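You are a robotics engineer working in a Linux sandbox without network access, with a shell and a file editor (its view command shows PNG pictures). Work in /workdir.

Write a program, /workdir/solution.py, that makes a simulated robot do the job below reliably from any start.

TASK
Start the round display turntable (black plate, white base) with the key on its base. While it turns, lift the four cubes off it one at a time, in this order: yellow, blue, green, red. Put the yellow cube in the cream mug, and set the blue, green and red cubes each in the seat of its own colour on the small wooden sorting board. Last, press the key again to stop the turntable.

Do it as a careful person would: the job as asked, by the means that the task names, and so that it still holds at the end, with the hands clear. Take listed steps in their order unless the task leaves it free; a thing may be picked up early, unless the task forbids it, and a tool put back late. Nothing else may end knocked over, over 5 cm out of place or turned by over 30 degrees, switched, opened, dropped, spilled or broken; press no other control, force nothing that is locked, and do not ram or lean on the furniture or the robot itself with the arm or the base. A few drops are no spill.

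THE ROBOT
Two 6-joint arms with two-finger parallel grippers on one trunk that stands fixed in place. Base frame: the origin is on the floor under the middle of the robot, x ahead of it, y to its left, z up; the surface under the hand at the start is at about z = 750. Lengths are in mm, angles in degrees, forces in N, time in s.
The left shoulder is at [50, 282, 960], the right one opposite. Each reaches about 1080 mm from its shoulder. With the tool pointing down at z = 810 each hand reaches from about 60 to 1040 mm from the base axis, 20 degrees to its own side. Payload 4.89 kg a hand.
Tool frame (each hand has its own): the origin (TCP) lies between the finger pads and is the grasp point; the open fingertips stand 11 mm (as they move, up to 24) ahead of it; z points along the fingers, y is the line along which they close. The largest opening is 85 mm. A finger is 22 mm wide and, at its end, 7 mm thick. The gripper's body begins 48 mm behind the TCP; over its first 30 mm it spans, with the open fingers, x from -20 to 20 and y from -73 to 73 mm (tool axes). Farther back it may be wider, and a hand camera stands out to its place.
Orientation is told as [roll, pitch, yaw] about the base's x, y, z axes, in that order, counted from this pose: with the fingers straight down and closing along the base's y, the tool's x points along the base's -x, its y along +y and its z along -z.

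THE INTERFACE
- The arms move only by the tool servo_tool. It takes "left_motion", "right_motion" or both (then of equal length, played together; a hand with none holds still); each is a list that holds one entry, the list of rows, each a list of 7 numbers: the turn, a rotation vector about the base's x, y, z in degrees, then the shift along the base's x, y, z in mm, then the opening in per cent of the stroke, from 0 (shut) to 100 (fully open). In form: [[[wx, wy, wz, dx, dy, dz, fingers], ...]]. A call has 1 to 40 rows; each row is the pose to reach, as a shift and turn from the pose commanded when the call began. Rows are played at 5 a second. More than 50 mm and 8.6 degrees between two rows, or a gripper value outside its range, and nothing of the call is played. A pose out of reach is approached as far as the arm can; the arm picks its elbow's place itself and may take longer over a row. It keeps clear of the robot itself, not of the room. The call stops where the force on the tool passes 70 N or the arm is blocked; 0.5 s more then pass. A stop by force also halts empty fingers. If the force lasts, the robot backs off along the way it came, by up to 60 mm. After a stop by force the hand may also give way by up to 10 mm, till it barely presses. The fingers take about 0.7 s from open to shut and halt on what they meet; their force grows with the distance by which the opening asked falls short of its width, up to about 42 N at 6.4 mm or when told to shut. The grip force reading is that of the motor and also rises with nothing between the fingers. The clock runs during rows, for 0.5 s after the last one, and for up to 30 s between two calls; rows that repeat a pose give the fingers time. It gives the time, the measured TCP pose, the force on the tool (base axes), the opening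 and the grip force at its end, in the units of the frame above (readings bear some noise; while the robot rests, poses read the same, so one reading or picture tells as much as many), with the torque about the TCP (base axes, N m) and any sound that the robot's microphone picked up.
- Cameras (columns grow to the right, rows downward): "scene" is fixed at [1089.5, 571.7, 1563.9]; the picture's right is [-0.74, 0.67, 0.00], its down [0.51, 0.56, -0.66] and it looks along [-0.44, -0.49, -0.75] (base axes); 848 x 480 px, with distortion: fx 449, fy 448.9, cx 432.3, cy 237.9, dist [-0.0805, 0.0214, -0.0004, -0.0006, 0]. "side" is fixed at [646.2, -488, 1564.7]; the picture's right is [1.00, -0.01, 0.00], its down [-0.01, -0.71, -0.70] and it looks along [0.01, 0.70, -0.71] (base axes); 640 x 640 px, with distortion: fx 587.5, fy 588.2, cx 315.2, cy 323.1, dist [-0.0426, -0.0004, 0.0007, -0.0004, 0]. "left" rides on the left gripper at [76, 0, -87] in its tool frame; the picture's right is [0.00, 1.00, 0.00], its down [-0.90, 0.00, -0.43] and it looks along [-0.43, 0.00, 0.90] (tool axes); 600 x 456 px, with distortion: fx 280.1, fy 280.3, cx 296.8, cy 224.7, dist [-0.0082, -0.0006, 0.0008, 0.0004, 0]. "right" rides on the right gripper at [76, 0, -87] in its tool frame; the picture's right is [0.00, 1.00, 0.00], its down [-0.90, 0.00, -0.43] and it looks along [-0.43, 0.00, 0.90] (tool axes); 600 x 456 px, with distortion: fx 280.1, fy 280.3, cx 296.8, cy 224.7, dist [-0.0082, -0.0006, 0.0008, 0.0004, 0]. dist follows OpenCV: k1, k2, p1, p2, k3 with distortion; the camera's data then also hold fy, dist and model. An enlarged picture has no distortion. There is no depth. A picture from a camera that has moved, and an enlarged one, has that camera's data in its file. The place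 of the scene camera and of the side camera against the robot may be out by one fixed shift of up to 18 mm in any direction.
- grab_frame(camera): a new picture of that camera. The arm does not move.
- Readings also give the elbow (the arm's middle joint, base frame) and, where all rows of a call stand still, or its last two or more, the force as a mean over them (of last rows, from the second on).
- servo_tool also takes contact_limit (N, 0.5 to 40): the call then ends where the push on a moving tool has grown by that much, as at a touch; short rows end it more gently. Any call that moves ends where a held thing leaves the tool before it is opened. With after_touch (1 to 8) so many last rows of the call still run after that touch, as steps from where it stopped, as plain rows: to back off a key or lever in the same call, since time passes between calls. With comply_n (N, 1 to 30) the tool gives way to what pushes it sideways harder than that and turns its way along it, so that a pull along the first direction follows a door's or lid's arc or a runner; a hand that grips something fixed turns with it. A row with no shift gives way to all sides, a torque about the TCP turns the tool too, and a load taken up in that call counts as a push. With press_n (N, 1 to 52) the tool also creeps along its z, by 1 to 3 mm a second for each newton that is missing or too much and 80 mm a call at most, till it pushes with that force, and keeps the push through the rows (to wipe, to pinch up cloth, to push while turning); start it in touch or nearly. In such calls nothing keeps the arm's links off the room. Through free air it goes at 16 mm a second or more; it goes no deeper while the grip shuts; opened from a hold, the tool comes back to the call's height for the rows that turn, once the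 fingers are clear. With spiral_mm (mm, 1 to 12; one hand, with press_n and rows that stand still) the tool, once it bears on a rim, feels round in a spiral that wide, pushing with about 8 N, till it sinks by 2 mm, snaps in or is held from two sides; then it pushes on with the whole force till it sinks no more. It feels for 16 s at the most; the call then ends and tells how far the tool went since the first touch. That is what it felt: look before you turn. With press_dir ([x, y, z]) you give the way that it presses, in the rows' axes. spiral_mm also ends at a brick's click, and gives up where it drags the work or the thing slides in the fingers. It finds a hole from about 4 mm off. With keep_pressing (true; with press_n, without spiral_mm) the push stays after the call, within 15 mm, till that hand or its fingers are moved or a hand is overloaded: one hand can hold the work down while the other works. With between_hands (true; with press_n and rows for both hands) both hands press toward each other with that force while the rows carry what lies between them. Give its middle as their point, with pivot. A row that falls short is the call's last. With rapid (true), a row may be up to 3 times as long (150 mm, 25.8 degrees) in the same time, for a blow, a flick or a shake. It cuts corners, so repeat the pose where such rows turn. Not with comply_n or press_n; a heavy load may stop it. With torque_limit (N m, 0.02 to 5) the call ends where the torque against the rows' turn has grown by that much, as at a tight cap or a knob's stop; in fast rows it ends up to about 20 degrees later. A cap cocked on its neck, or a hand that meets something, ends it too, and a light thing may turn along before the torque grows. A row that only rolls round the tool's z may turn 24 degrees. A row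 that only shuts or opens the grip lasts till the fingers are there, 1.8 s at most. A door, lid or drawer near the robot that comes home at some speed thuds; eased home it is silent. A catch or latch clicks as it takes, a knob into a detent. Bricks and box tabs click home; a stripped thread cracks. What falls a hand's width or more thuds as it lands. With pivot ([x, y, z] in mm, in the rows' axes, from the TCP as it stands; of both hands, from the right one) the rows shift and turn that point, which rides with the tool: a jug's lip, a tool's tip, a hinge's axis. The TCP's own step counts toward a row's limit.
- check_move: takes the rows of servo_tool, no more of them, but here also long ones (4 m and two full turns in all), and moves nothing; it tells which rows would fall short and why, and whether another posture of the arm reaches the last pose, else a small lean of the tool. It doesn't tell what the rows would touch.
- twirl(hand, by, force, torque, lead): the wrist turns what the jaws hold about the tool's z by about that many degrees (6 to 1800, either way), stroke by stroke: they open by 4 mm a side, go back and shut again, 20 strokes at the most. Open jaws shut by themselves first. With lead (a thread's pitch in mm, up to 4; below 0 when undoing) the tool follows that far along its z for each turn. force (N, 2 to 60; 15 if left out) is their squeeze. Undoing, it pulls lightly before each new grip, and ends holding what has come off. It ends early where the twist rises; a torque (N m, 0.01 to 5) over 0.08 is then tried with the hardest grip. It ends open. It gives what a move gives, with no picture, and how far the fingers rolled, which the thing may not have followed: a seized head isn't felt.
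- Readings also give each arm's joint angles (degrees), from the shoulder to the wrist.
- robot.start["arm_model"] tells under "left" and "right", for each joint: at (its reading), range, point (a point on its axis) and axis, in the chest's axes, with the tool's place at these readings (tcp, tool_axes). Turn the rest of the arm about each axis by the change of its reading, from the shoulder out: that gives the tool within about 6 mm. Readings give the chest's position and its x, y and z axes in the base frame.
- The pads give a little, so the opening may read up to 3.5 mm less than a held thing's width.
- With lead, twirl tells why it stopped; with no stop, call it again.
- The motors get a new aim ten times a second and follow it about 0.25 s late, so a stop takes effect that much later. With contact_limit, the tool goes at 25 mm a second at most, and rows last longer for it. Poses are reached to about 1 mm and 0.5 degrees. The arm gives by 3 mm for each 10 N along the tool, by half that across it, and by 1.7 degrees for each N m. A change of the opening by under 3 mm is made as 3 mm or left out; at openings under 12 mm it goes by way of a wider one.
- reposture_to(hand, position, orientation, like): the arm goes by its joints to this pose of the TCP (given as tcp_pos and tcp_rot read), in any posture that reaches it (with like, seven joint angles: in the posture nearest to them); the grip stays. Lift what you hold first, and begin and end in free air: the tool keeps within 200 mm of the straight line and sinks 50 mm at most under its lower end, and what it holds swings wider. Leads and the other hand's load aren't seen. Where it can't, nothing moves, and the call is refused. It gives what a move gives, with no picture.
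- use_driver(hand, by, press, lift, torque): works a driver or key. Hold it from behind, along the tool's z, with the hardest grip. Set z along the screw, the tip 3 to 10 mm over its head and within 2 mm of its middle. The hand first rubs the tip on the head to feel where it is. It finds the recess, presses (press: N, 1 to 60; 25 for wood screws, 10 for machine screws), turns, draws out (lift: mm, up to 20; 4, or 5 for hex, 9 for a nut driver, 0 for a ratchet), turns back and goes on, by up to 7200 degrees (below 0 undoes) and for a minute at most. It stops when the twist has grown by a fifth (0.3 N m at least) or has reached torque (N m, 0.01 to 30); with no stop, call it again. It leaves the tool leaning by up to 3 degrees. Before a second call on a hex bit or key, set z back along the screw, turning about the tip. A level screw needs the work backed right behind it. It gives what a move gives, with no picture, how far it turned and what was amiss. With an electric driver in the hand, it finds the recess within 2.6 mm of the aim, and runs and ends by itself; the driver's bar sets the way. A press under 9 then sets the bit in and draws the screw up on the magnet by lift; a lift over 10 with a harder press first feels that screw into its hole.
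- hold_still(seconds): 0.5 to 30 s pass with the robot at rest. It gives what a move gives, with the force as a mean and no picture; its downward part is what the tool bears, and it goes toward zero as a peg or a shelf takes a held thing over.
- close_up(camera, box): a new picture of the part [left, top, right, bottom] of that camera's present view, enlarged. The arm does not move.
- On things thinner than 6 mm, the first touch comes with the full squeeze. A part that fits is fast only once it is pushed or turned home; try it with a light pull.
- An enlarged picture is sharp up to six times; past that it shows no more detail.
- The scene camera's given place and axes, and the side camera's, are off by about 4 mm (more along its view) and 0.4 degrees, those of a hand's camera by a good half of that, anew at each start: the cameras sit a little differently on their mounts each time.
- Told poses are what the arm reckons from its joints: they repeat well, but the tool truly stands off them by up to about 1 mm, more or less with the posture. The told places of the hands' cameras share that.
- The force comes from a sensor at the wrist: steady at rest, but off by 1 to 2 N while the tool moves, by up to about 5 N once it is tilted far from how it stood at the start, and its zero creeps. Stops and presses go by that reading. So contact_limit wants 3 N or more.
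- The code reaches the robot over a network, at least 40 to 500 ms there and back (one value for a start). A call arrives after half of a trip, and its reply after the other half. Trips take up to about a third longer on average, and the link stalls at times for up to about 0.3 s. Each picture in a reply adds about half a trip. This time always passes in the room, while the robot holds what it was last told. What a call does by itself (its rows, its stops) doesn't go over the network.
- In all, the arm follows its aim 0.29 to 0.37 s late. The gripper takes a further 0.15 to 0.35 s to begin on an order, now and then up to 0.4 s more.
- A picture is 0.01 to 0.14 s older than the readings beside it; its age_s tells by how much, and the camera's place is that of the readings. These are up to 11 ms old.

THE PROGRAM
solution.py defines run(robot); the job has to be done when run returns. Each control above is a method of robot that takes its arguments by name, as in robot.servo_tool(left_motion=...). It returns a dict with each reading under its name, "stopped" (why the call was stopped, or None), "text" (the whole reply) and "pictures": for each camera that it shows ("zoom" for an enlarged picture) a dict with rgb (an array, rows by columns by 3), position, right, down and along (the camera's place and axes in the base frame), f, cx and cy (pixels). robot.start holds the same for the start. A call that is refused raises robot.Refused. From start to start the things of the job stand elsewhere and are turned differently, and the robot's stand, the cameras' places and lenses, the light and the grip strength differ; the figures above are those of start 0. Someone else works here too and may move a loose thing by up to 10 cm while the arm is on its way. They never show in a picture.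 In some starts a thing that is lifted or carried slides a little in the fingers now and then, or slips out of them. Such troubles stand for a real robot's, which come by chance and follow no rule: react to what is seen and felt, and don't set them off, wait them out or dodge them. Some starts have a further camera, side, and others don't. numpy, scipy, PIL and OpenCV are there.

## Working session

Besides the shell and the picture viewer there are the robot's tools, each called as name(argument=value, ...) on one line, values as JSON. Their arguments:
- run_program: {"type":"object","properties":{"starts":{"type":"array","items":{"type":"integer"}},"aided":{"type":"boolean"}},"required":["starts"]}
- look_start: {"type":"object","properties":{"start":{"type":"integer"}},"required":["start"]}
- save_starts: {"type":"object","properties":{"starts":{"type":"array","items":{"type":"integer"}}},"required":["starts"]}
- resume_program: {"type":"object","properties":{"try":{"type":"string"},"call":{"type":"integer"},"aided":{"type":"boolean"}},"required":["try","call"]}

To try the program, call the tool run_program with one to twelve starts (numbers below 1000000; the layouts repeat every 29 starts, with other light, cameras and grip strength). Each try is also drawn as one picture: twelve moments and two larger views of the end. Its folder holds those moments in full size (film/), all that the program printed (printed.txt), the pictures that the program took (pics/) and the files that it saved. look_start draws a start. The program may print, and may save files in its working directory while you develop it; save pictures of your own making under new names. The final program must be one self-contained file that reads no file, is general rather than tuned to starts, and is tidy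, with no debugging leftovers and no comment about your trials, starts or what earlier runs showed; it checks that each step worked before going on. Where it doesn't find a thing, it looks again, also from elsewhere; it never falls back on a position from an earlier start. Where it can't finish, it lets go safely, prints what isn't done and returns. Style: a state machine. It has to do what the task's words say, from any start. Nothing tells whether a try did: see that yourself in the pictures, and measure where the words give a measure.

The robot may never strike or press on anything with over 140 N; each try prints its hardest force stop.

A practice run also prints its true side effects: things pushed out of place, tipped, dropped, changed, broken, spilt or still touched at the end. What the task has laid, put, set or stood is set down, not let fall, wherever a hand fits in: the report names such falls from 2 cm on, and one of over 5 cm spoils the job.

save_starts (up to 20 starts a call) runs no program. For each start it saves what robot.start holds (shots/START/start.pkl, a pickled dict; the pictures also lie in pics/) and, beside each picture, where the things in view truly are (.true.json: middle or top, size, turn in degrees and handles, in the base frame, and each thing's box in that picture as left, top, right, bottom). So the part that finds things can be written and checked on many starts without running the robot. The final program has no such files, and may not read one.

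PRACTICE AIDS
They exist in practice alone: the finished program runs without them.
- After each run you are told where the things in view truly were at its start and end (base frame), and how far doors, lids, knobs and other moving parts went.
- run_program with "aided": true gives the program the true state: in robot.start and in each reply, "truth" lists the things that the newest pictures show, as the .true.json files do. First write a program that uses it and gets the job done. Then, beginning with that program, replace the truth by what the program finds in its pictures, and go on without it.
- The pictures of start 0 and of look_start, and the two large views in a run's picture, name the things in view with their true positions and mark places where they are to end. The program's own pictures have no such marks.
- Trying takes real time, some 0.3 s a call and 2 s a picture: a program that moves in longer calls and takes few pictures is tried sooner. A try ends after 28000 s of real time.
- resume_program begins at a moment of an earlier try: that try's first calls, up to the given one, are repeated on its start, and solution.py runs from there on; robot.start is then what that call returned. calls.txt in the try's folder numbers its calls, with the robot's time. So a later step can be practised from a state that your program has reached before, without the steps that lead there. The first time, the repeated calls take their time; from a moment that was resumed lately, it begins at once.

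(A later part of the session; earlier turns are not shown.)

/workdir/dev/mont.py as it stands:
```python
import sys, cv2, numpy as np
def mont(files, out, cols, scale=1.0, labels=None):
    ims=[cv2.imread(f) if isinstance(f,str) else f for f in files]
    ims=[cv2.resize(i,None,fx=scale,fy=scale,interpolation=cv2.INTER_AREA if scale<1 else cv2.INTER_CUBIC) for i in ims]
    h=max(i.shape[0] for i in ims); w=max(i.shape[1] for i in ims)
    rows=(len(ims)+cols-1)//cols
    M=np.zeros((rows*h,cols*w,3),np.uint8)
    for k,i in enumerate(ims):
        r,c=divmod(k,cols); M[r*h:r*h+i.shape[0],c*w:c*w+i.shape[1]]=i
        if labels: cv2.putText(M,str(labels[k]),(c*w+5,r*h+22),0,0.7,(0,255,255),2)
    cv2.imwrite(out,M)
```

View /tmp/m.png

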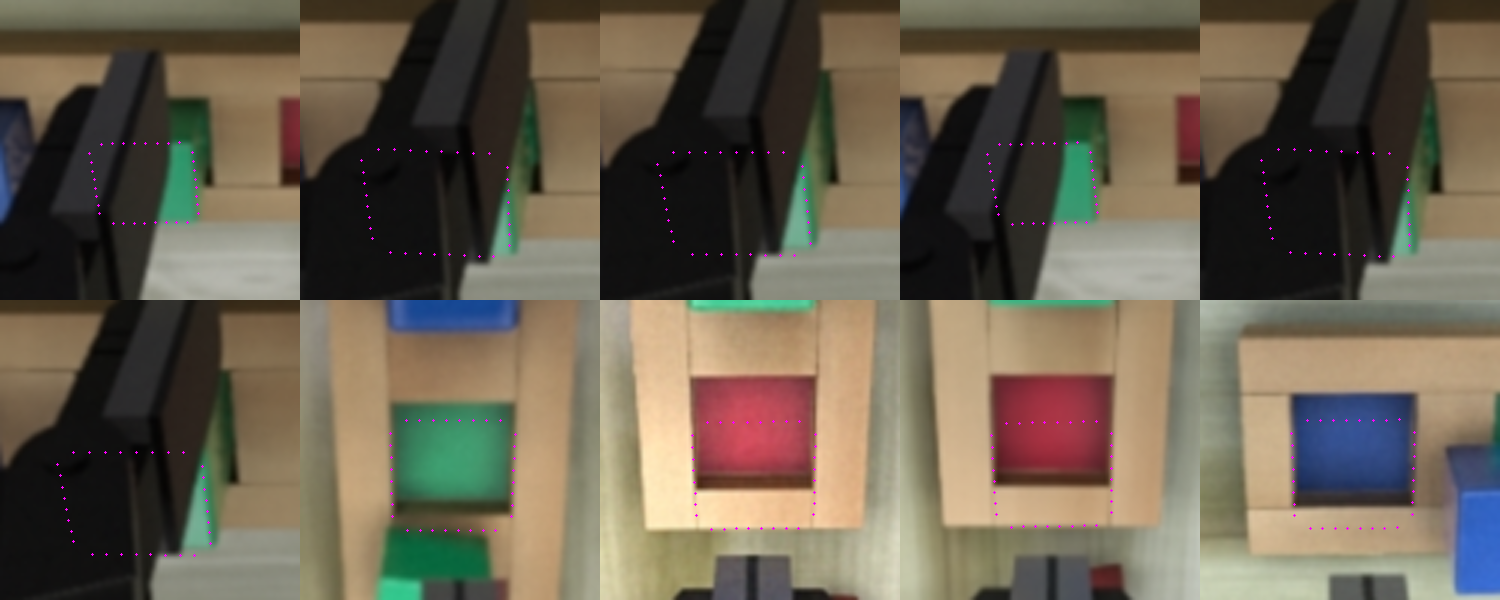

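```bash
cd /workdir/dev; ls; wc -l parts/*; cat build.sh; cat ed.py; cat parts/1_head.py parts/2_vision.py
```

```text
a.png
aided1.py
b.png
base0.py
base1.py
build.sh
calib.py
data.py
ed.py
fault_board.py
fault_drop.py
fault_move.py
kin.py
left.png
mont.py
parts
parts_v1
parts_v2
right.png
runs.py
scene0.png
scene12.png
scene18.png
scene6.png
side.png
sol.py
sol_v2.py
summ.py
t_cal.py
t_circ.py
t_cube.py
t_fixed.py
t_held.py
t_held2.py
t_held3.py
t_margin.py
t_merge.py
t_reg.py
t_rim.py
t_seat.py
t_seated.py
t_show.py
t_show2.py
t_stray.py
t_stray2.py
t_stray3.py
t_stray4.py
t_stray5.py
t_survey.py
t_tt.py
t_view.py
tail_log.py
truth.py
vis0.py
  114 parts/1_head.py
  478 parts/2_vision.py
  165 parts/3_robot.py
  623 parts/4_job.py
 1380 total
cd /workdir/dev; cat parts/[0-9]_*.py > sol.py
case "$1" in
 final) cp sol.py ../solution.py;;
 log) cat sol.py tail_log.py $2 > ../solution.py;;
esac
def sub(f,a,b):
    p='/workdir/dev/parts/'+{1:'1_head.py',2:'2_vision.py',3:'3_robot.py',4:'4_job.py'}[f]; s=open(p).read()
    assert s.count(a)==1,(s.count(a),a); open(p,'w').write(s.replace(a,b))
def between(f,a,b,new):
    p='/workdir/dev/parts/'+{1:'1_head.py',2:'2_vision.py',3:'3_robot.py',4:'4_job.py'}[f]; s=open(p).read()
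    assert s.count(a)==1,(s.count(a),a); i=s.index(a); j=s.index(b,i); open(p,'w').write(s[:i]+new+s[j:])
"""Start the turntable, sort the four cubes off it while it turns, and stop it again.

Lengths are in mm, angles in degrees and times in s, in the base frame unless said otherwise.
The fixed cameras only suggest where to look; every approach rests on a new hand picture.
"""

from collections import Counter, namedtuple
from enum import Enum, auto
from functools import partial
from itertools import product

import cv2
import numpy as np
from scipy.optimize import least_squares
from scipy.spatial.transform import Rotation

# The things of the job.
ORDER = ("yellow", "blue", "green", "red")
SEATED = ORDER[1:]
SEATS = [f"{colour} seat" for colour in SEATED]
HUES = {"yellow": (45, 19), "blue": (221, 22), "green": (150, 27), "red": (349, 17)}
TABLE = 750.0
WORK_AREA = ((200.0, -700.0), (1300.0, 950.0))
CUBE, CUBE_BEVEL = 30.0, 1.2
PLATE_TOP, PLATE_RADIUS, MARK_RADIUS = TABLE + 37, 75.0, 64.0
KEY_TOP, KEY_RADIUS, KEY_FROM_AXIS = TABLE + 24, 10.0, 96.0
MUG_RIM, MUG_FLOOR, MUG_RADIUS = TABLE + 95, TABLE + 7, 35.5
BOARD_TOP, SEAT_FLOOR, SEAT_WIDTH, SEAT_SPACING = TABLE + 16, TABLE + 6, 34.0, 55.0

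# The hands.
UP = np.array([0.0, 0.0, 1.0])
FINGERS_DOWN = np.diag([-1.0, 1.0, -1.0])
CAMERA_PLACE = np.array([76.0, 0.0, -87.0])
CAMERA_AXES = Rotation.from_rotvec([0, -25.51, 0], degrees=True).as_matrix() @ np.array(
    [[0.0, -1.0, 0.0], [1.0, 0.0, 0.0], [0.0, 0.0, 1.0]])
FINGERTIP = 22.5  # ahead of the TCP, when shut on a cube
HAND_CORNERS = np.array([[11.0, 0, 24], [-11, 0, 24], [100, 0, -70]])  # fingertips and camera, tool frame
HAND_PARTS = np.array([[0.0, 32, -2], [0, -32, -2], [0, 60, 50], [0, -60, 50], [-85, 0, 80], [50, 0, 100]])
HAND_RADIUS = 85.0
OPEN, GRASP_OPENING, SEAT_OPENING, MUG_OPENING, SHUT = 100, 65, 50, 42, 0
HELD_GAP = (24.0, 34.0)
LEAST_ELBOW, MOST_TILT = 12.0, 70.0
ROW_TIME, MOST_ROWS, ARM_LAG = 0.2, 40, 0.33

# How the job is done.
GRASP_DEPTH = 16.5  # of the fingertips below a cube's top
DIVE_TIME, LIFT_TIME, FOLLOW_TIME = 1.1, 1.2, 1.6  # counted from the order to shut
CLEARANCE = 15.0
RIM_LOOK, CUBE_LOOK, NEAR_LOOK, MUG_LOOK, FAR_LOOK = 150.0, 170.0, 195.0, 280.0, 340.0
PARKING, PARKING_HEIGHT, SAFE_HEIGHT = np.array([270.0, 140.0]), 1150.0, 1000.0
SWEEP_RADIUS, SWEEP_HEIGHT = 550.0, 1100.0
WORK_RADIUS, STRAY_CUBE = 480.0, 230.0
MOST_VISITS = 12

# lean is the turn, about the base's x and y, by which a thing is off the upright.
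Sighting = namedtuple("Sighting", "position yaw score lean", defaults=[0.0, 0.0, (0.0, 0.0)])


class Trouble(Exception):
    """A step did not work; the message says what was seen or felt."""


# ---------------------------------------------------------------------------- geometry

def unit(vectors):
    return vectors / np.maximum(np.linalg.norm(vectors, axis=-1, keepdims=True), 1e-9)


def wrap(angle, period=360.0):
    return (angle + period / 2) % period - period / 2


def heading(yaw):
    """Level unit vector(s) pointing toward yaw."""
    angle = np.radians(yaw)
    return np.stack([np.cos(angle), np.sin(angle), np.zeros_like(angle)], axis=-1)


def bearing(vector):
    return np.degrees(np.arctan2(vector[1], vector[0]))


def apart(a, b):
    """Level distance between two points."""
    return np.hypot(a[0] - b[0], a[1] - b[1])


def at_height(point, z):
    return np.array([point[0], point[1], z])


def turn(vector):
    return Rotation.from_rotvec(vector, degrees=True).as_matrix()


def turn_between(start, end):
    return Rotation.from_matrix(end @ start.T).as_rotvec(degrees=True)


def standing(yaw, lean_x=0.0, lean_y=0.0):
    """Axes of a thing that is turned by yaw and then leant over."""
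    return turn([lean_x, lean_y, 0]) @ turn(yaw * UP)


def pointing(yaw, tilt=0.0):
    """Tool axes with the fingers leaning by tilt toward yaw and closing along a level line."""
    return standing(yaw) @ turn([0, -tilt, 0]) @ FINGERS_DOWN


def level_grid(low, high, step, z):
    """Points at the height z that fill the box between two corners."""
    return np.stack(np.meshgrid(*map(np.arange, low[:2], high[:2], (step, step)), z), -1)[:, :, 0]


# ---------------------------------------------------------------------------- pictures

class View:
    """A picture together with the place and axes of its camera."""

    def __init__(self, picture, eye=None, axes=None):
        self.picture = picture
        if eye is None:
            eye = picture["position"]
            told = np.column_stack([picture["right"], picture["down"], picture["along"]])
            axes = Rotation.from_matrix(told).as_matrix()
        self.eye, self.axes = np.array(eye, float), axes
        self.focal = picture["f"]
        self.matrix = np.array([[self.focal, 0, picture["cx"]],
                                [0, picture.get("fy", self.focal), picture["cy"]], [0, 0, 1]])
        self.distortion = np.array(picture.get("dist", np.zeros(5)), float)
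        self.rgb = cv2.GaussianBlur(np.asarray(picture["rgb"], np.float32), (3, 3), 0.6)
        self.grey = cv2.cvtColor(self.rgb, cv2.COLOR_RGB2GRAY)
        self.hsv = cv2.cvtColor(self.rgb, cv2.COLOR_RGB2HSV)

    def project(self, points):
        """Pixels of points; NaN for those far outside the field of view."""
        local = (points - self.eye) @ self.axes
        ahead = local[..., 2] > 0.5 * np.hypot(local[..., 0], local[..., 1])
        depth = np.where(ahead, local[..., 2], np.nan)
        x, y = local[..., 0] / depth, local[..., 1] / depth
        k1, k2, p1, p2, k3 = self.distortion
        r2 = x * x + y * y
        gain = 1 + r2 * (k1 + r2 * (k2 + r2 * k3))
        bent = np.stack([x * gain + 2 * p1 * x * y + p2 * (r2 + 2 * x * x),
                         y * gain + 2 * p2 * x * y + p1 * (r2 + 2 * y * y)], axis=-1)
        return bent * np.diag(self.matrix)[:2] + self.matrix[:2, 2]

    def rays(self, pixels):
        pixels = np.asarray(pixels, float).reshape(-1, 1, 2)
        flat = cv2.undistortPoints(pixels, self.matrix, self.distortion)[:, 0]
        return unit(np.column_stack([flat, np.ones(len(flat))])) @ self.axes.T

    def below(self, rays, z):
        """Where rays from the camera come down to the height z."""
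        return self.eye + rays * (z - self.eye[2]) / np.minimum(rays[..., 2:], -1e-3)

    def pixel_size(self, points):
        return np.maximum((points - self.eye) @ self.axes[:, 2], 1.0) / self.focal

    def sample(self, image, points):
        return sample(image, self.project(points))

    def mask(self, colour, saturation):
        hue, spread = HUES[colour]
        return ((np.abs(wrap(self.hsv[..., 0] - hue)) < spread) & (self.hsv[..., 1] > saturation)
                & (self.hsv[..., 2] > 25)).astype(np.uint8)

    def blobs(self, colour):
        """Outlines of the patches of one colour, at several degrees of saturation."""
        for saturation in (0.72, 0.6) if colour == "yellow" else (0.6, 0.42):
            mask = cv2.medianBlur(self.mask(colour, saturation), 3)
            for outline in cv2.findContours(mask, cv2.RETR_EXTERNAL, cv2.CHAIN_APPROX_NONE)[0]:
                if cv2.contourArea(outline) > 25:
                    yield outline[:, 0]


def sample(image, pixels):
    """Image values at a grid of pixels; NaN outside the picture."""
    return cv2.remap(image, np.nan_to_num(pixels, nan=-9).astype(np.float32), None, cv2.INTER_LINEAR,
                     borderMode=cv2.BORDER_CONSTANT, borderValue=(np.nan,) * 4)


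def strongest_edges(image, pixels, across, reach):
    """Offset and strength of the steepest step within reach of each pixel, along across.

    In a one-channel image only a rise counts; in a colour image any change does.
    """
    steps = np.arange(-reach - 1.25, reach + 1.26, 0.25)
    profile = sample(image, pixels[:, None] + steps[:, None] * across[:, None])
    slope = profile[:, 8:] - profile[:, :-8]
    slope = np.nan_to_num(np.linalg.norm(slope, axis=2) if slope.ndim == 3 else slope)
    slope = cv2.GaussianBlur(slope, (7, 1), 1.5, borderType=cv2.BORDER_REPLICATE)
    before, here, after = slope[:, :-2], slope[:, 1:-1], slope[:, 2:]
    peaks = np.where((here >= before) & (here >= after), here, 0)
    best = np.arange(len(pixels)), peaks.argmax(axis=1)
    bend = np.minimum(before[best] - 2 * here[best] + after[best], -1e-6)
    fraction = np.clip(0.5 * (before[best] - after[best]) / bend, -1, 1)
    return steps[5:-5][best[1]] + 0.25 * fraction, peaks[best]


def solve(misfit, guess, expected, slack, scale):
    """Least squares that discounts misfits beyond scale and leans toward the expected values.

    slack is how far each parameter is likely to lie from its expected value.
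    """
    def residuals(parameters):
        errors = misfit(parameters)
        tamed = np.sign(errors) * scale * np.sqrt(np.log1p((errors / scale) ** 2))
        return np.r_[tamed, 0.3 * (parameters - expected) / np.asarray(slack)]

    return least_squares(residuals, guess, max_nfev=20, xtol=1e-5, ftol=1e-4)


def fit_edges(view, image, model, start, slack, reaches, contrast=6.0):
    """Adjust a model's parameters until its edges lie on those of the image.

    model(parameters) gives points on the edges, the edges' directions and the directions in
    which the image rises across them (zero where an edge is hidden). Returns the parameters
    and the share of the points that then lie on an edge.
    """
    start = parameters = np.array(start, float)
    for reach in reaches:
        points, along, rising = model(parameters)
        shown = rising.any(axis=1)
        pixels = view.project(points)
        across = unit(view.project(points + along) - pixels)[:, ::-1] * [1, -1]
        across *= np.sign(np.sum(across * (view.project(points + rising) - pixels), axis=1))[:, None]
        offsets, strengths = strongest_edges(image, pixels, across, reach)
        used = shown & (strengths > contrast)
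        if used.sum() < 2 * len(start):
            return parameters, 0.0
        rays = view.rays((pixels + offsets[:, None] * across)[used])
        size = view.pixel_size(points[used])

        def misfit(trial):
            points, along, _ = model(trial)
            normals = unit(np.cross(rays, along[used]))
            return np.sum(normals * (points[used] - view.eye), axis=1) / size

        parameters = solve(misfit, parameters, start, slack, reach / 6).x
    return parameters, np.sum(np.abs(misfit(parameters)) < 0.8) / shown.sum()


def segments(lines):
    """Edge model from (start, end, rising direction, number of points) of straight edges."""
    counts = [line[3] for line in lines]
    starts, ends, rising = (np.repeat([line[i] for line in lines], counts, axis=0).astype(float)
                            for i in range(3))
    shares = np.concatenate([np.linspace(0, 1, count) for count in counts])
    return starts + shares[:, None] * (ends - starts), unit(ends - starts), rising


def best_first(sightings, least=0.0):
    return sorted((s for s in sightings if s.score >= least), key=lambda s: -s.score)


# ---------------------------------------------------------------------------- round things

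def fit_circle(view, centre, radius, reach):
    """The level circle near centre that is darker than what borders it; reach is in pixels."""
    outward = heading(np.arange(0.0, 360.0, 6.0))

    def circle(p):
        return at_height(p, centre[2]) + p[2] * outward, np.cross(UP, outward), outward

    fitted, share = fit_edges(view, view.grey, circle, [*centre[:2], radius], [10, 10, 0.1], (reach, 1.5))
    return Sighting(at_height(fitted, centre[2]), 0.0, share)


def find_circles(view, z, radius, area, step):
    """Level circles of this radius at the height z that are darker than what borders them."""
    grid = level_grid(*area, step, z)
    flat = np.log(view.sample(view.grey, grid) + 10)
    slopes = [np.nan_to_num(cv2.Sobel(flat, cv2.CV_32F, *order) / 8) for order in ((1, 0), (0, 1))]
    steepness = np.sqrt(slopes[0] ** 2 + slopes[1] ** 2 + 0.025 ** 2)
    span = np.arange(-int(radius / step) - 3, int(radius / step) + 4)
    offsets = np.meshgrid(span, span)
    distance = np.maximum(np.hypot(*offsets), 1)
    ring = np.exp(-((distance - radius / step) / 0.9) ** 2)
    votes = sum(cv2.filter2D(slope / steepness, -1, ring * offset / distance / ring.sum(),
                             borderType=cv2.BORDER_CONSTANT) for slope, offset in zip(slopes, offsets))
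    for _ in range(4):
        _, vote, _, (column, row) = cv2.minMaxLoc(votes)
        if vote < 0.4:
            return
        cv2.circle(votes, (column, row), int(radius / step), 0, -1)
        start = grid[row, column]
        circle = fit_circle(view, start, radius, max(1.5, 1.5 * step / view.pixel_size(start)))
        yield circle._replace(score=(vote + circle.score) / 2)


def ring_colour(view, centre, radius):
    """Median hue, saturation and brightness along a level circle."""
    rgb = view.sample(view.rgb, centre + radius * heading(np.arange(0.0, 360.0, 10.0))[None])[0]
    rgb = rgb[~np.isnan(rgb[:, 0])]
    middle = np.median(rgb, axis=0) if len(rgb) else np.zeros(3)
    return cv2.cvtColor(np.float32([[middle]]), cv2.COLOR_RGB2HSV)[0, 0]


def find_turntable(view):
    """The middle of the black plate."""
    def is_plate(sighting):
        _, saturation, inside = ring_colour(view, sighting.position, 0.75 * PLATE_RADIUS)
        return saturation < 0.4 and inside < 0.56 * ring_colour(view, sighting.position, PLATE_RADIUS + 7)[2]

    return best_first(filter(is_plate, find_circles(view, PLATE_TOP, PLATE_RADIUS, WORK_AREA, 3.0)), 0.5)


def find_key(view, plate):
    """The key, on its tab beside the plate; its yaw points away from the plate's axis."""
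    area = (plate[:2] - 120, plate[:2] + 120)
    keys = [key._replace(position=at_height(key.position, KEY_TOP), yaw=bearing(key.position - plate))
            for key in find_circles(view, KEY_TOP - 1, KEY_RADIUS, area, 0.8)
            if abs(apart(key.position, plate) - KEY_FROM_AXIS) < 6]
    return best_first(keys, 0.6)


def find_mug(view):
    """The middle of the mug's mouth: a cream rim round a darker cream inside."""
    def is_mug(sighting):
        hue, saturation, inside = ring_colour(view, sighting.position, 0.75 * MUG_RADIUS)
        rim = ring_colour(view, sighting.position, MUG_RADIUS + 2)[2]
        return 10 < hue < 110 and 0.05 < saturation < 0.62 and 1.12 * inside < rim < 4 * inside

    return best_first(filter(is_mug, find_circles(view, MUG_RIM, MUG_RADIUS, WORK_AREA, 1.5)), 0.62)


def shows_in_mug(view, mug, colour):
    """Whether that colour is seen low inside the mug, through its mouth."""
    rows, columns = np.nonzero(cv2.medianBlur(view.mask(colour, 0.62), 3))
    if not len(rows):
        return False
    rays = view.rays(np.column_stack([columns, rows]))
    inside = np.ones(len(rays), bool)
    for z in (MUG_RIM, MUG_FLOOR + CUBE + 10):
        inside &= np.linalg.norm((view.below(rays, z) - mug)[:, :2], axis=1) < MUG_RADIUS
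    return inside.sum() * view.pixel_size(mug) ** 2 > 30


def mark_angle(view, plate):
    """Bearing of the plate's white mark from its axis, or None if it is hidden."""
    angles = np.arange(0.0, 360.0)
    radii = MARK_RADIUS + np.array([-3.0, 0.0, 3.0])
    rings = view.sample(view.rgb.min(axis=2), at_height(plate, PLATE_TOP) + radii[:, None, None] * heading(angles))
    beside = np.maximum(np.roll(rings, 6, axis=1), np.roll(rings, -6, axis=1))
    ridge = np.nan_to_num(rings - 1.25 * beside).min(axis=0)
    peak = ridge.argmax()
    if ridge[peak] < 15:
        return None
    near = np.arange(peak - 4, peak + 5)
    return float(np.average(near, weights=np.maximum(ridge[near % 360], 0)))


# ---------------------------------------------------------------------------- cubes and seats

CORE = CUBE / 2 - CUBE_BEVEL
OUTLINE_LOSS = 0.18  # a rounded edge fades out this far inside the true outline
EDGE_AXES = np.repeat(np.eye(3), 4, axis=0)
EDGE_SIDES = np.array([np.roll([0, a, b], axis) for axis in range(3) for a in (-1, 1) for b in (-1, 1)])
RESTING_HEIGHTS = CUBE / 2 + np.r_[TABLE, SEAT_FLOOR, BOARD_TOP, PLATE_TOP + CUBE * np.arange(4)]


def cube_edges(eye, centre, axes):
    """Edge model of a cube with rounded edges, as seen from eye."""
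    eye = (eye - centre) @ axes
    faces = (EDGE_SIDES * eye > CUBE / 2).sum(axis=1)[:, None]
    grazing = unit(np.cross(CORE * EDGE_SIDES - eye, EDGE_AXES))
    grazing *= np.where(np.sum(grazing * EDGE_SIDES, axis=1) < 0, -1, 1)[:, None]
    middles = CORE * EDGE_SIDES + (CUBE_BEVEL - OUTLINE_LOSS) * np.where(faces == 1, grazing, unit(EDGE_SIDES))
    points = middles[:, None] + np.linspace(-11, 11, 8)[:, None] * EDGE_AXES[:, None]
    along, rising = (np.repeat(v, 8, axis=0) @ axes.T for v in (EDGE_AXES, grazing * (faces > 0)))
    return centre + points.reshape(-1, 3) @ axes.T, along, rising


def passes_by(eye, rays, centre, axes, height=CUBE):
    """How far each ray passes outside a cube, or a slice of one; below zero where it meets it."""
    eye, rays = (eye - centre) @ axes, rays @ axes
    half = np.array([CORE, CORE, max(height / 2 - CUBE_BEVEL, 0)])
    first, second = [1, 2, 0], [2, 0, 1]
    reach = half[first] * np.abs(rays[:, second]) + half[second] * np.abs(rays[:, first])
    gaps = (np.abs(np.cross(eye, rays)) - reach) / np.sqrt(1.000001 - rays ** 2)
    return gaps.max(axis=1) - CUBE_BEVEL


def convex_rays(view, outline):
    """Rays spread evenly round the convex hull of an outline."""
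    hull = cv2.convexHull(outline)[:, 0].astype(float)
    hull = np.vstack([hull, hull[:1]])
    run = np.r_[0, np.cumsum(np.linalg.norm(np.diff(hull, axis=0), axis=1))]
    stops = np.linspace(0, run[-1], 48, endpoint=False)
    return view.rays(np.column_stack([np.interp(stops, run, hull[:, i]) for i in (0, 1)]))


def fit_cube(view, start, slack, reaches=(3, 1.5)):
    """Centre, yaw and, if start has one, lean of a cube near start; also the share of its edges that show."""
    return fit_edges(view, view.rgb, lambda p: cube_edges(view.eye, p[:3], standing(*p[3:])),
                     start, np.full(len(start), slack), reaches)


def cube_from_outline(view, rays, guess, height):
    """The upright cube of which an outline shows the top slice of the given height."""
    rise = (CUBE - height) / 2 * UP

    def stray(p):
        return passes_by(view.eye, rays, p[:3] + rise, standing(p[3]), height)

    starts = [np.r_[guess - rise, yaw] for yaw in (0, 30, 60)]
    rough = min((solve(stray, start, start, 30, 1.5) for start in starts), key=lambda fit: fit.cost)
    fitted, share = fit_cube(view, rough.x, 3.0)
    on_outline = np.abs(stray(fitted)) < 0.7 + 1.3 * view.pixel_size(fitted[:3])
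    return Sighting(fitted[:3], fitted[3], (share + on_outline.mean()) / 2)


def cube_within_outline(view, colour, rays, z):
    """The upright cube at about the height z whose top best fills a part of a larger outline."""
    patch = view.below(rays, z + CUBE / 2)
    grid = level_grid(patch.min(axis=0) - 8, patch.max(axis=0) + 8, 1.0, z + CUBE / 2)
    flat = np.nan_to_num(view.sample(view.rgb, grid))
    slope = np.linalg.norm(np.dstack(np.gradient(flat, axis=(0, 1))), axis=2)
    edges = slope / np.hypot(slope, 6)
    plain = np.nan_to_num(view.sample(np.float32(view.mask(colour, 0.42)), grid)) - edges

    def votes(yaw):
        beyond = np.abs(level_grid((-24, -24), (25, 25), 1.0, 0.0) @ standing(yaw)).max(axis=2) - CORE
        return sum(cv2.filter2D(image, -1, kernel / kernel.sum(), borderType=cv2.BORDER_CONSTANT)
                   for image, kernel in ((edges, np.exp(-beyond ** 2)), (plain, 1.0 * (beyond < -2))))

    tally = np.array([votes(yaw) for yaw in range(0, 90, 5)])
    turned, row, column = np.unravel_index(tally.argmax(), tally.shape)
    fitted, share = fit_cube(view, [*grid[row, column, :2], z, 5 * turned], 3.0)
    return Sighting(fitted[:3], fitted[3], share - 0.12 if tally.max() > 1.1 else 0.0)


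def leaning_cubes(view, rays, guess):
    """Cubes near guess that lean and fill an outline."""
    def stray(p):
        return passes_by(view.eye, rays, p[:3], standing(*p[3:]))

    for yaw in np.arange(0.0, 360.0, 45.0):
        start = np.r_[guess, yaw, 30 * heading(yaw)[:2]]
        rough = solve(stray, start, start, [5, 5, 0.3, 10, 10, 10], 1.0)
        fitted, share = fit_cube(view, rough.x, 4.0, (4, 2, 1.5))
        axes = standing(*fitted[3:]).T
        side, _, top = axes[np.argsort(np.abs(axes[:, 2]))]
        lean = np.degrees(np.arccos(abs(top[2]))) * unit(np.cross(UP, top * top[2]))
        if np.linalg.norm(lean) > 12 and rough.cost < 25:
            yield Sighting(fitted[:3], bearing(side @ turn(lean)), share - 0.15, lean[:2])


def find_cubes(view, colour, may_rest):
    """Cubes of one colour at places for which may_rest holds: the centre, yaw and lean of each.

    A cube's sides may mirror what it stands on, so that only its top shows the colour; an empty seat
    looks much like such a top. On the board a cube may merge with a seat's floor, or lean into it.
    """
    def places_along(ray):
        return [place for place in (view.below(ray, z) for z in RESTING_HEIGHTS) if may_rest(place)]

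    def settled(cubes):
        for cube in cubes:
            places = places_along(cube.position - view.eye)
            misses = [abs(place[2] - cube.position[2]) for place in places]
            if min(misses, default=np.inf) < 12 + (np.linalg.norm(cube.position - view.eye) / 100) ** 2:
                yield cube._replace(position=places[np.argmin(misses)])

    seats = find_seats(view, colour) if colour in SEATED else []
    seats = [seat for seat in seats if shows_far_wall(view, colour, seat)]
    found, patches = [], []
    for outline in view.blobs(colour):
        rays = convex_rays(view, outline)
        ray = unit(rays.mean(axis=0))
        distance = 0.6 * CUBE / np.linalg.norm(rays - ray, axis=1).mean()
        sizes = [np.linalg.norm(place - view.eye) / distance for place in places_along(ray)]
        rival = max((seat.score for seat in seats if apart(view.below(ray, BOARD_TOP), seat.position) < 10),
                    default=0.0)
        if rival < 0.85 and any(0.7 < size < 2.2 for size in sizes):
            guess = view.eye + distance * ray
            found += best_first(settled(cube_from_outline(view, rays, guess, h) for h in (CUBE, 0.0)), rival)
            patches.append((rays, view.below(ray, BOARD_TOP + CUBE / 2), rival))
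    for rays, on_board, rival in patches:
        if may_rest(on_board) and not best_first(found, 0.85):
            cubes = [cube_within_outline(view, colour, rays, z) for z in RESTING_HEIGHTS[[0, 2]]]
            found += best_first(settled([*cubes, *leaning_cubes(view, rays, on_board)]), rival)
    return best_first(found, 0.55)


def find_held_cube(view, colour, centre, pitch):
    """The cube between the fingers, near where it was, in a view placed in the tool frame.

    The sighting holds its centre and, as yaw, its turn about the line of the grip. Glare may
    hide the colour of its top, so only the leading part of its outline is trusted.
    """
    def pose(p):
        return p[:3], turn([0, p[3], 0])

    def fitted_from(start, handicap):
        fitted, share = fit_edges(view, view.rgb, lambda p: cube_edges(view.eye, *pose(p)),
                                  start, [2, 0.3, 2, 0.7], (6, 3, 1.5))
        return Sighting(fitted[:3], fitted[3], share - handicap)

    found = [fitted_from([centre[0], 0, centre[2], pitch], 0.03)]
    pixel = tuple(view.project(centre))
    for outline in view.blobs(colour):
        if cv2.contourArea(outline) < 700 or cv2.pointPolygonTest(outline, pixel, True) < -35:
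            continue
        rays = view.rays(outline[outline[:, 1] < outline[:, 1].min() + 15])
        for swing in (0, -12, 12, -24, 24):
            start = np.array([centre[0], 0, centre[2], pitch + swing])
            rough = solve(lambda p: passes_by(view.eye, rays, *pose(p)) + 0.5, start, start,
                          [0.5, 0.1, 1, 0.1], 1.5)
            found.append(fitted_from(rough.x, 0.1 if swing else 0.0))
    return best_first(found, 0.55)


def sits_in_seat(view, colour, seat):
    """Whether a cube of that colour stands level on the floor of the seat."""
    expected = np.r_[seat.position + CUBE / 2 * UP, seat.yaw]
    fitted, share = fit_cube(view, expected, 1.5)
    top = level_grid((-12, -12), (13, 13), 3.0, CUBE / 2) @ standing(fitted[3]).T + fitted[:3]
    coloured = np.nan_to_num(view.sample(np.float32(view.mask(colour, 0.2)), top)).mean()
    return share > 0.5 and coloured > 0.8 and apart(fitted, expected) < 3.5 and fitted[2] < expected[2] + 5


def seat_edges(parameters):
    """Edge model of a seat's opening, from its x, y, yaw and width."""
    lines = []
    for outward in heading(parameters[2] + np.arange(0.0, 360.0, 90.0)):
        middle = at_height(parameters, BOARD_TOP) + outward * parameters[3] / 2
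        half = 13 * np.array([-outward[1], outward[0], 0])
        lines.append((middle - half, middle + half, outward, 10))
    return segments(lines)


def shows_far_wall(view, colour, seat):
    """Whether a dark wall lies beyond the coloured floor, as it does in an empty seat."""
    sides = heading(seat.yaw + np.arange(0.0, 360.0, 90.0))
    far = (sides @ (seat.position - view.eye)).argmax()
    middle = at_height(seat.position, (SEAT_FLOOR + BOARD_TOP) / 2)
    floor = middle + np.linspace(-8, 8, 5)[:, None] * sides[far - 1]
    channel = view.rgb[..., ("red", "green", "blue").index(colour)].copy()
    on_floor, on_wall = view.sample(channel, np.array([floor, floor + sides[far] * SEAT_WIDTH / 2])).mean(axis=1)
    return on_wall < 0.72 * on_floor


def find_seats(view, colour):
    """Seats of one colour, set in wood: the middle of the floor and the yaw of each."""
    woodiness = view.rgb[..., :2].min(axis=2)
    found = []
    for outline in view.blobs(colour):
        patch = view.below(convex_rays(view, outline), (SEAT_FLOOR + BOARD_TOP) / 2)
        middle, sides, yaw = cv2.minAreaRect(np.float32(patch[:, :2]))
        if not 12 < min(sides) <= max(sides) < SEAT_WIDTH + 10:
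            continue
        # Blur makes the opening look narrower than it is.
        start = [*middle, yaw, SEAT_WIDTH - 0.5]
        fitted, share = fit_edges(view, woodiness, seat_edges, start, [10, 10, 10, 0.7], (5, 1.5))
        seat = Sighting(at_height(fitted, SEAT_FLOOR), fitted[2], share)
        hue, saturation, _ = ring_colour(view, at_height(fitted, BOARD_TOP), 0.77 * SEAT_WIDTH)
        if 10 < hue < 55 and 0.1 < saturation < 0.7 and abs(fitted[3] - SEAT_WIDTH) < 4.5:
            found.append(seat)
    return best_first(found, 0.6)


# ---------------------------------------------------------------------------- the hand's camera

def pad_edges(gap):
    """Edge model of the two open finger pads, in the tool frame."""
    y = gap / 2
    lines = [((-10.64, y, -15), (-10.64, y, 4), (0, -1, 0), 14),
             ((-5, y, 11.21), (5, y, 11.21), (0, -1, 0), 10),
             ((11, y + 1.5, 7.94), (11, y + 5, 7.94), (0, 0, 1), 10),
             ((11, y + 6.55, 2), (11, y + 6.55, 5), (0, 1, 0), 4)]
    mirror = np.array([1, -1, 1])
    return segments(lines + [(mirror * a, mirror * b, mirror * rising, n) for a, b, rising, n in lines])


def find_camera_mount(picture, gap):
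    """Place and axes of a hand's camera in the tool frame, from how it sees the open fingers.

    Also returns the share of the fingers' edges that bear this out.
    """
    view = View(picture, CAMERA_PLACE, CAMERA_AXES)
    points, along, rising = pad_edges(gap)

    def model(p):
        twist = turn(p[3:])
        return (points - CAMERA_PLACE - p[:3]) @ twist + CAMERA_PLACE, along @ twist, rising @ twist

    fitted, share = fit_edges(view, view.grey, model, np.zeros(6), [2.5] * 3 + [0.22] * 3, (14, 5, 2), 12.0)
    return CAMERA_PLACE + fitted[:3], turn(fitted[3:]) @ CAMERA_AXES, share
```

```bash
cd /workdir/dev; cat parts/3_robot.py; cat t_seated.py
```

```text
# ---------------------------------------------------------------------------- arms and hands

class Arm:
    """The joints of one arm, to tell which poses it reaches."""

    def __init__(self, start, side):
        model = start["arm_model"][side]
        chest, origin = np.array(start["chest axes"]).T, np.array(start["chest position"])
        real = np.linalg.norm(model["axis"], axis=1) > 0.5
        self.home = np.array(model["at"])[real]
        self.limits = np.array(model["range"])[real].T
        self.points = np.array(model["point"])[real] @ chest.T + origin
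        self.directions = unit(np.array(model["axis"])[real] @ chest.T)
        self.tcp = chest @ model["tcp"] + origin
        self.axes = Rotation.from_matrix(chest @ np.array(model["tool_axes"]).T).as_matrix()
        self.base = self.points[0]
        self.side = np.sign(self.base[1])

    def forward(self, angles):
        """Tool position and axes at these joint angles, and how each joint moves the tool."""
        rotation, shift, points, directions = np.eye(3), np.zeros(3), [], []
        turns = turn(self.directions * (angles - self.home)[:, None])
        for point, direction, step in zip(self.points, self.directions, turns):
            points.append(rotation @ point + shift)
            directions.append(rotation @ direction)
            shift, rotation = points[-1] - rotation @ step @ point, rotation @ step
        tcp, directions = rotation @ self.tcp + shift, np.array(directions)
        rates = np.hstack([np.radians(np.cross(directions, tcp - points)), 3 * directions]).T
        return tcp, rotation @ self.axes, rates

    def reaches(self, position, axes):
        """Whether the pose is reached with the elbow still somewhat bent."""
        angles = self.home
        for _ in range(30):
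            tcp, tool, rates = self.forward(angles)
            error = np.r_[position - tcp, 3 * turn_between(tool, axes)]
            if np.linalg.norm(error) < 0.5:
                return angles[2] > LEAST_ELBOW
            step = np.linalg.solve(rates.T @ rates + 0.01 * np.eye(len(angles)), rates.T @ error)
            angles = np.clip(angles + step * min(1, 20 / np.abs(step).max()), *self.limits)
        return False

    def azimuth(self, point):
        return bearing(point - self.base)

    def least_tilt(self, yaw, places, least=0.0):
        """The least lean toward yaw with which all of places(axes) are reached, or None."""
        for tilt in np.arange(least, MOST_TILT, 3.0):
            axes = pointing(yaw, tilt)
            if all(self.reaches(position, axes) for position in places(axes)):
                return tilt
        return None


class Hand:
    """One arm with its gripper and its camera."""

    def __init__(self, robot, side):
        self.robot, self.side = robot, side
        self.arm = Arm(robot.start, side)
        self.opening = OPEN
        self.mount_fits = []
        self.trips = []
        self.read(robot.start)
        self.aim = self.position, self.axes

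    def read(self, reply):
        self.time = reply["time"]
        self.gap = reply[self.side + "_finger_gap"]
        self.position = np.array(reply[self.side + "_tcp_pos"], float)
        self.axes = Rotation.from_euler("xyz", reply[self.side + "_tcp_rot"], degrees=True).as_matrix() @ FINGERS_DOWN

    @property
    def yaw(self):
        return bearing(self.aim[1][:, 1]) - 90

    def wait(self, seconds=0.5):
        self.read(self.robot.hold_still(seconds=float(seconds)))

    def play(self, rows, **options):
        """Play rows of (position, axes, opening). Returns why they were stopped, or None."""
        for first in range(0, len(rows), MOST_ROWS):
            part = rows[first:first + MOST_ROWS]
            origin, frame = self.aim
            motion = [[*turn_between(frame, axes).tolist(), *(position - origin).tolist(), float(opening)]
                      for position, axes, opening in part]
            reply = self.robot.servo_tool(**{self.side + "_motion": [motion]}, **options)
            self.read(reply)
            position, axes, self.opening = part[-1]
            # Rows count from the commanded pose, which the readings follow only roughly.
            miss, twist = self.position - position, turn_between(axes, self.axes)
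            astray = reply["stopped"] or np.linalg.norm(miss) > 3 or np.linalg.norm(twist) > 2
            trust = 1.0 if astray else 0.35
            self.aim = position + trust * miss, turn(trust * twist) @ axes
            if reply["stopped"]:
                return reply["stopped"]
        return None

    def rows_through(self, poses, step):
        """Rows from the commanded pose through the given (position, axes), step apart at most."""
        rows = []
        for (start, frame), (end, axes) in zip([self.aim, *poses], poses):
            twist = turn_between(frame, axes)
            count = int(np.ceil(max(np.linalg.norm(end - start) / step, np.linalg.norm(twist) / 7.5)))
            rows += [(start + share * (end - start), turn(share * twist) @ frame, self.opening)
                     for share in np.linspace(0, 1, count + 1)[1:]]
        return rows or [(*self.aim, self.opening)]

    def move(self, *poses, step=35.0):
        """Go through free air and come to rest."""
        rows = self.rows_through(poses, step)
        stopped = self.play(rows + rows[-1:])
        if stopped:
            raise Trouble(stopped)

    def feel(self, position, force, creep=0.0):
        """Go straight to position, the last creep mm slowly, or until a touch. Returns whether one came."""
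        start, axes = self.aim
        length = max(np.linalg.norm(position - start), 0.1)
        to_go = np.r_[np.arange(length, creep, -5.0), np.arange(min(creep, length), 0, -2.2), 0][1:]
        rows = [(position + (start - position) * rest / length, axes, self.opening) for rest in to_go]
        return bool(self.play(rows, contact_limit=force))

    def rise(self, height):
        self.move((self.aim[0] + height * UP, self.aim[1]), step=15.0)

    def set_opening(self, opening):
        if opening != self.opening:
            self.play([(*self.aim, opening)] * 4)

    def calibrate(self, picture):
        """Learn the camera's mount from pictures of the open fingers, until three agree well."""
        if self.gap > 84 and sum(share > 0.95 for *_, share in self.mount_fits) < 3:
            self.mount_fits.append(find_camera_mount(picture, self.gap))

    def mount(self):
        best = max((share for *_, share in self.mount_fits), default=0.0)
        if best < 0.7:
            return CAMERA_PLACE, CAMERA_AXES
        places, axes, _ = zip(*(fit for fit in self.mount_fits if fit[2] > best - 0.04))
        return np.mean(places, axis=0), Rotation.from_matrix(axes).mean().as_matrix()

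    def view_of(self, picture):
        self.calibrate(picture)
        place, axes = self.mount()
        return View(picture, self.position + self.axes @ place, self.axes @ axes)

    def look(self):
        return self.view_of(self.robot.grab_frame(camera=self.side)["pictures"][self.side])

    def timed_look(self):
        """A view and the time that it shows, told from the readings before and after it."""
        self.wait()
        before = self.time
        picture = self.robot.grab_frame(camera=self.side)["pictures"][self.side]
        self.wait()
        # Between the readings lie the wait of a second and two and a half trips over the network.
        self.trips.append(max(self.time - before - 1.0, 0.0) / 2.5)
        return self.view_of(picture), before + self.trips[-1] - picture.get("age_s", 0.0)

    def next_motion_time(self):
        """When the arm will begin to follow a call that is made right after the last reply."""
        return self.time + np.median(self.trips) + ARM_LAG


from sol import *; from data import *; import sol,pickle,os
from mont import mont
if not os.path.exists('/tmp/seated.pkl'):
  L=[]
  for pat in ('009','011','013','014','015','016','017'):
    for e in calibrated(f'/workdir/runs/{pat}_start*'):
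        tag,_,col=e['tag'].partition(':')
        if tag not in('check','review') or col not in SEATED: continue
        for c in SEATED[:SEATED.index(col)+1]:
            if c!=col and e['file'].find('016_start2/')<0: continue
            t=next(t for t in (e['now'] or [])+e['T'] if t['name'].startswith(c+' seat')); top=np.array(t['top'])
            good=True if not e['now'] else any(x['name']=='cube' and np.linalg.norm(x['centre']-top-15*UP)<3 for x in e['now'])
            v=e['view']; px=v.project(top)
            if not (90<px[0]<510 and 60<px[1]<330): continue
            L.append(dict(file=e['file'][14:],pic=e['pic'],eye=v.eye,axes=v.axes,seat=Sighting(top,t['yaw']),good=good,col=c,own=c==col))
  pickle.dump(L,open('/tmp/seated.pkl','wb'))
L=pickle.load(open('/tmp/seated.pkl','rb'))
def top_edges(p):
    pts,al,ri=cube_edges(v.eye,p[:3],standing(p[3]))
    return pts,al,ri*(pts[:,2:]>p[2]+CORE-1)
R=[]
for e in L:
    v=View(e['pic'],e['eye'],e['axes']); ex=np.r_[e['seat'].position+15*UP,e['seat'].yaw]
    f,s=fit_cube(v,ex,1.5); f2,s2=fit_edges(v,v.rgb,top_edges,ex,[3]*4,(4,2,1.5)); f3,s3=fit_cube(v,ex,3,(4,2,1.5))
    R.append((e['good'],e['own'],s,s2,s3,apart(f2,ex),f2[2]-ex[2],sits_in_seat(v,e['col'],e['seat']),e['file'],e,f2))
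G=np.array([r[2:7] for r in R if r[0] and r[1]]); print(len(G)); print(np.percentile(G,[0,1,5,50,100],axis=0).round(2))
for r in sorted([r for r in R if not r[0]],key=lambda r:-r[3])[:10]: print(np.round(r[2:7],2),r[7:9])
ims=[]
for r in sorted([r for r in R if r[0] and r[1]],key=lambda r:r[2])[:4]+sorted([r for r in R if r[0] and r[1]],key=lambda r:r[3])[:2]+sorted([r for r in R if not r[0]],key=lambda r:-r[3])[:4]:
    e=r[9]; v=View(e['pic'],e['eye'],e['axes']); c0=np.maximum(v.project(r[10][:3]).astype(int)-50,0)
    im=cv2.resize(np.uint8(v.rgb[...,::-1][c0[1]:c0[1]+100,c0[0]:c0[0]+100]),None,fx=3,fy=3,interpolation=cv2.INTER_CUBIC)
    pts,_,ri=top_edges(r[10])
    for p in (v.project(pts[ri.any(axis=1)])-c0+0.5)*3: cv2.circle(im,tuple(p.astype(int)),1,(255,0,255),-1)
    ims.append(im)
mont(ims,'/tmp/m.png',5,1)
```

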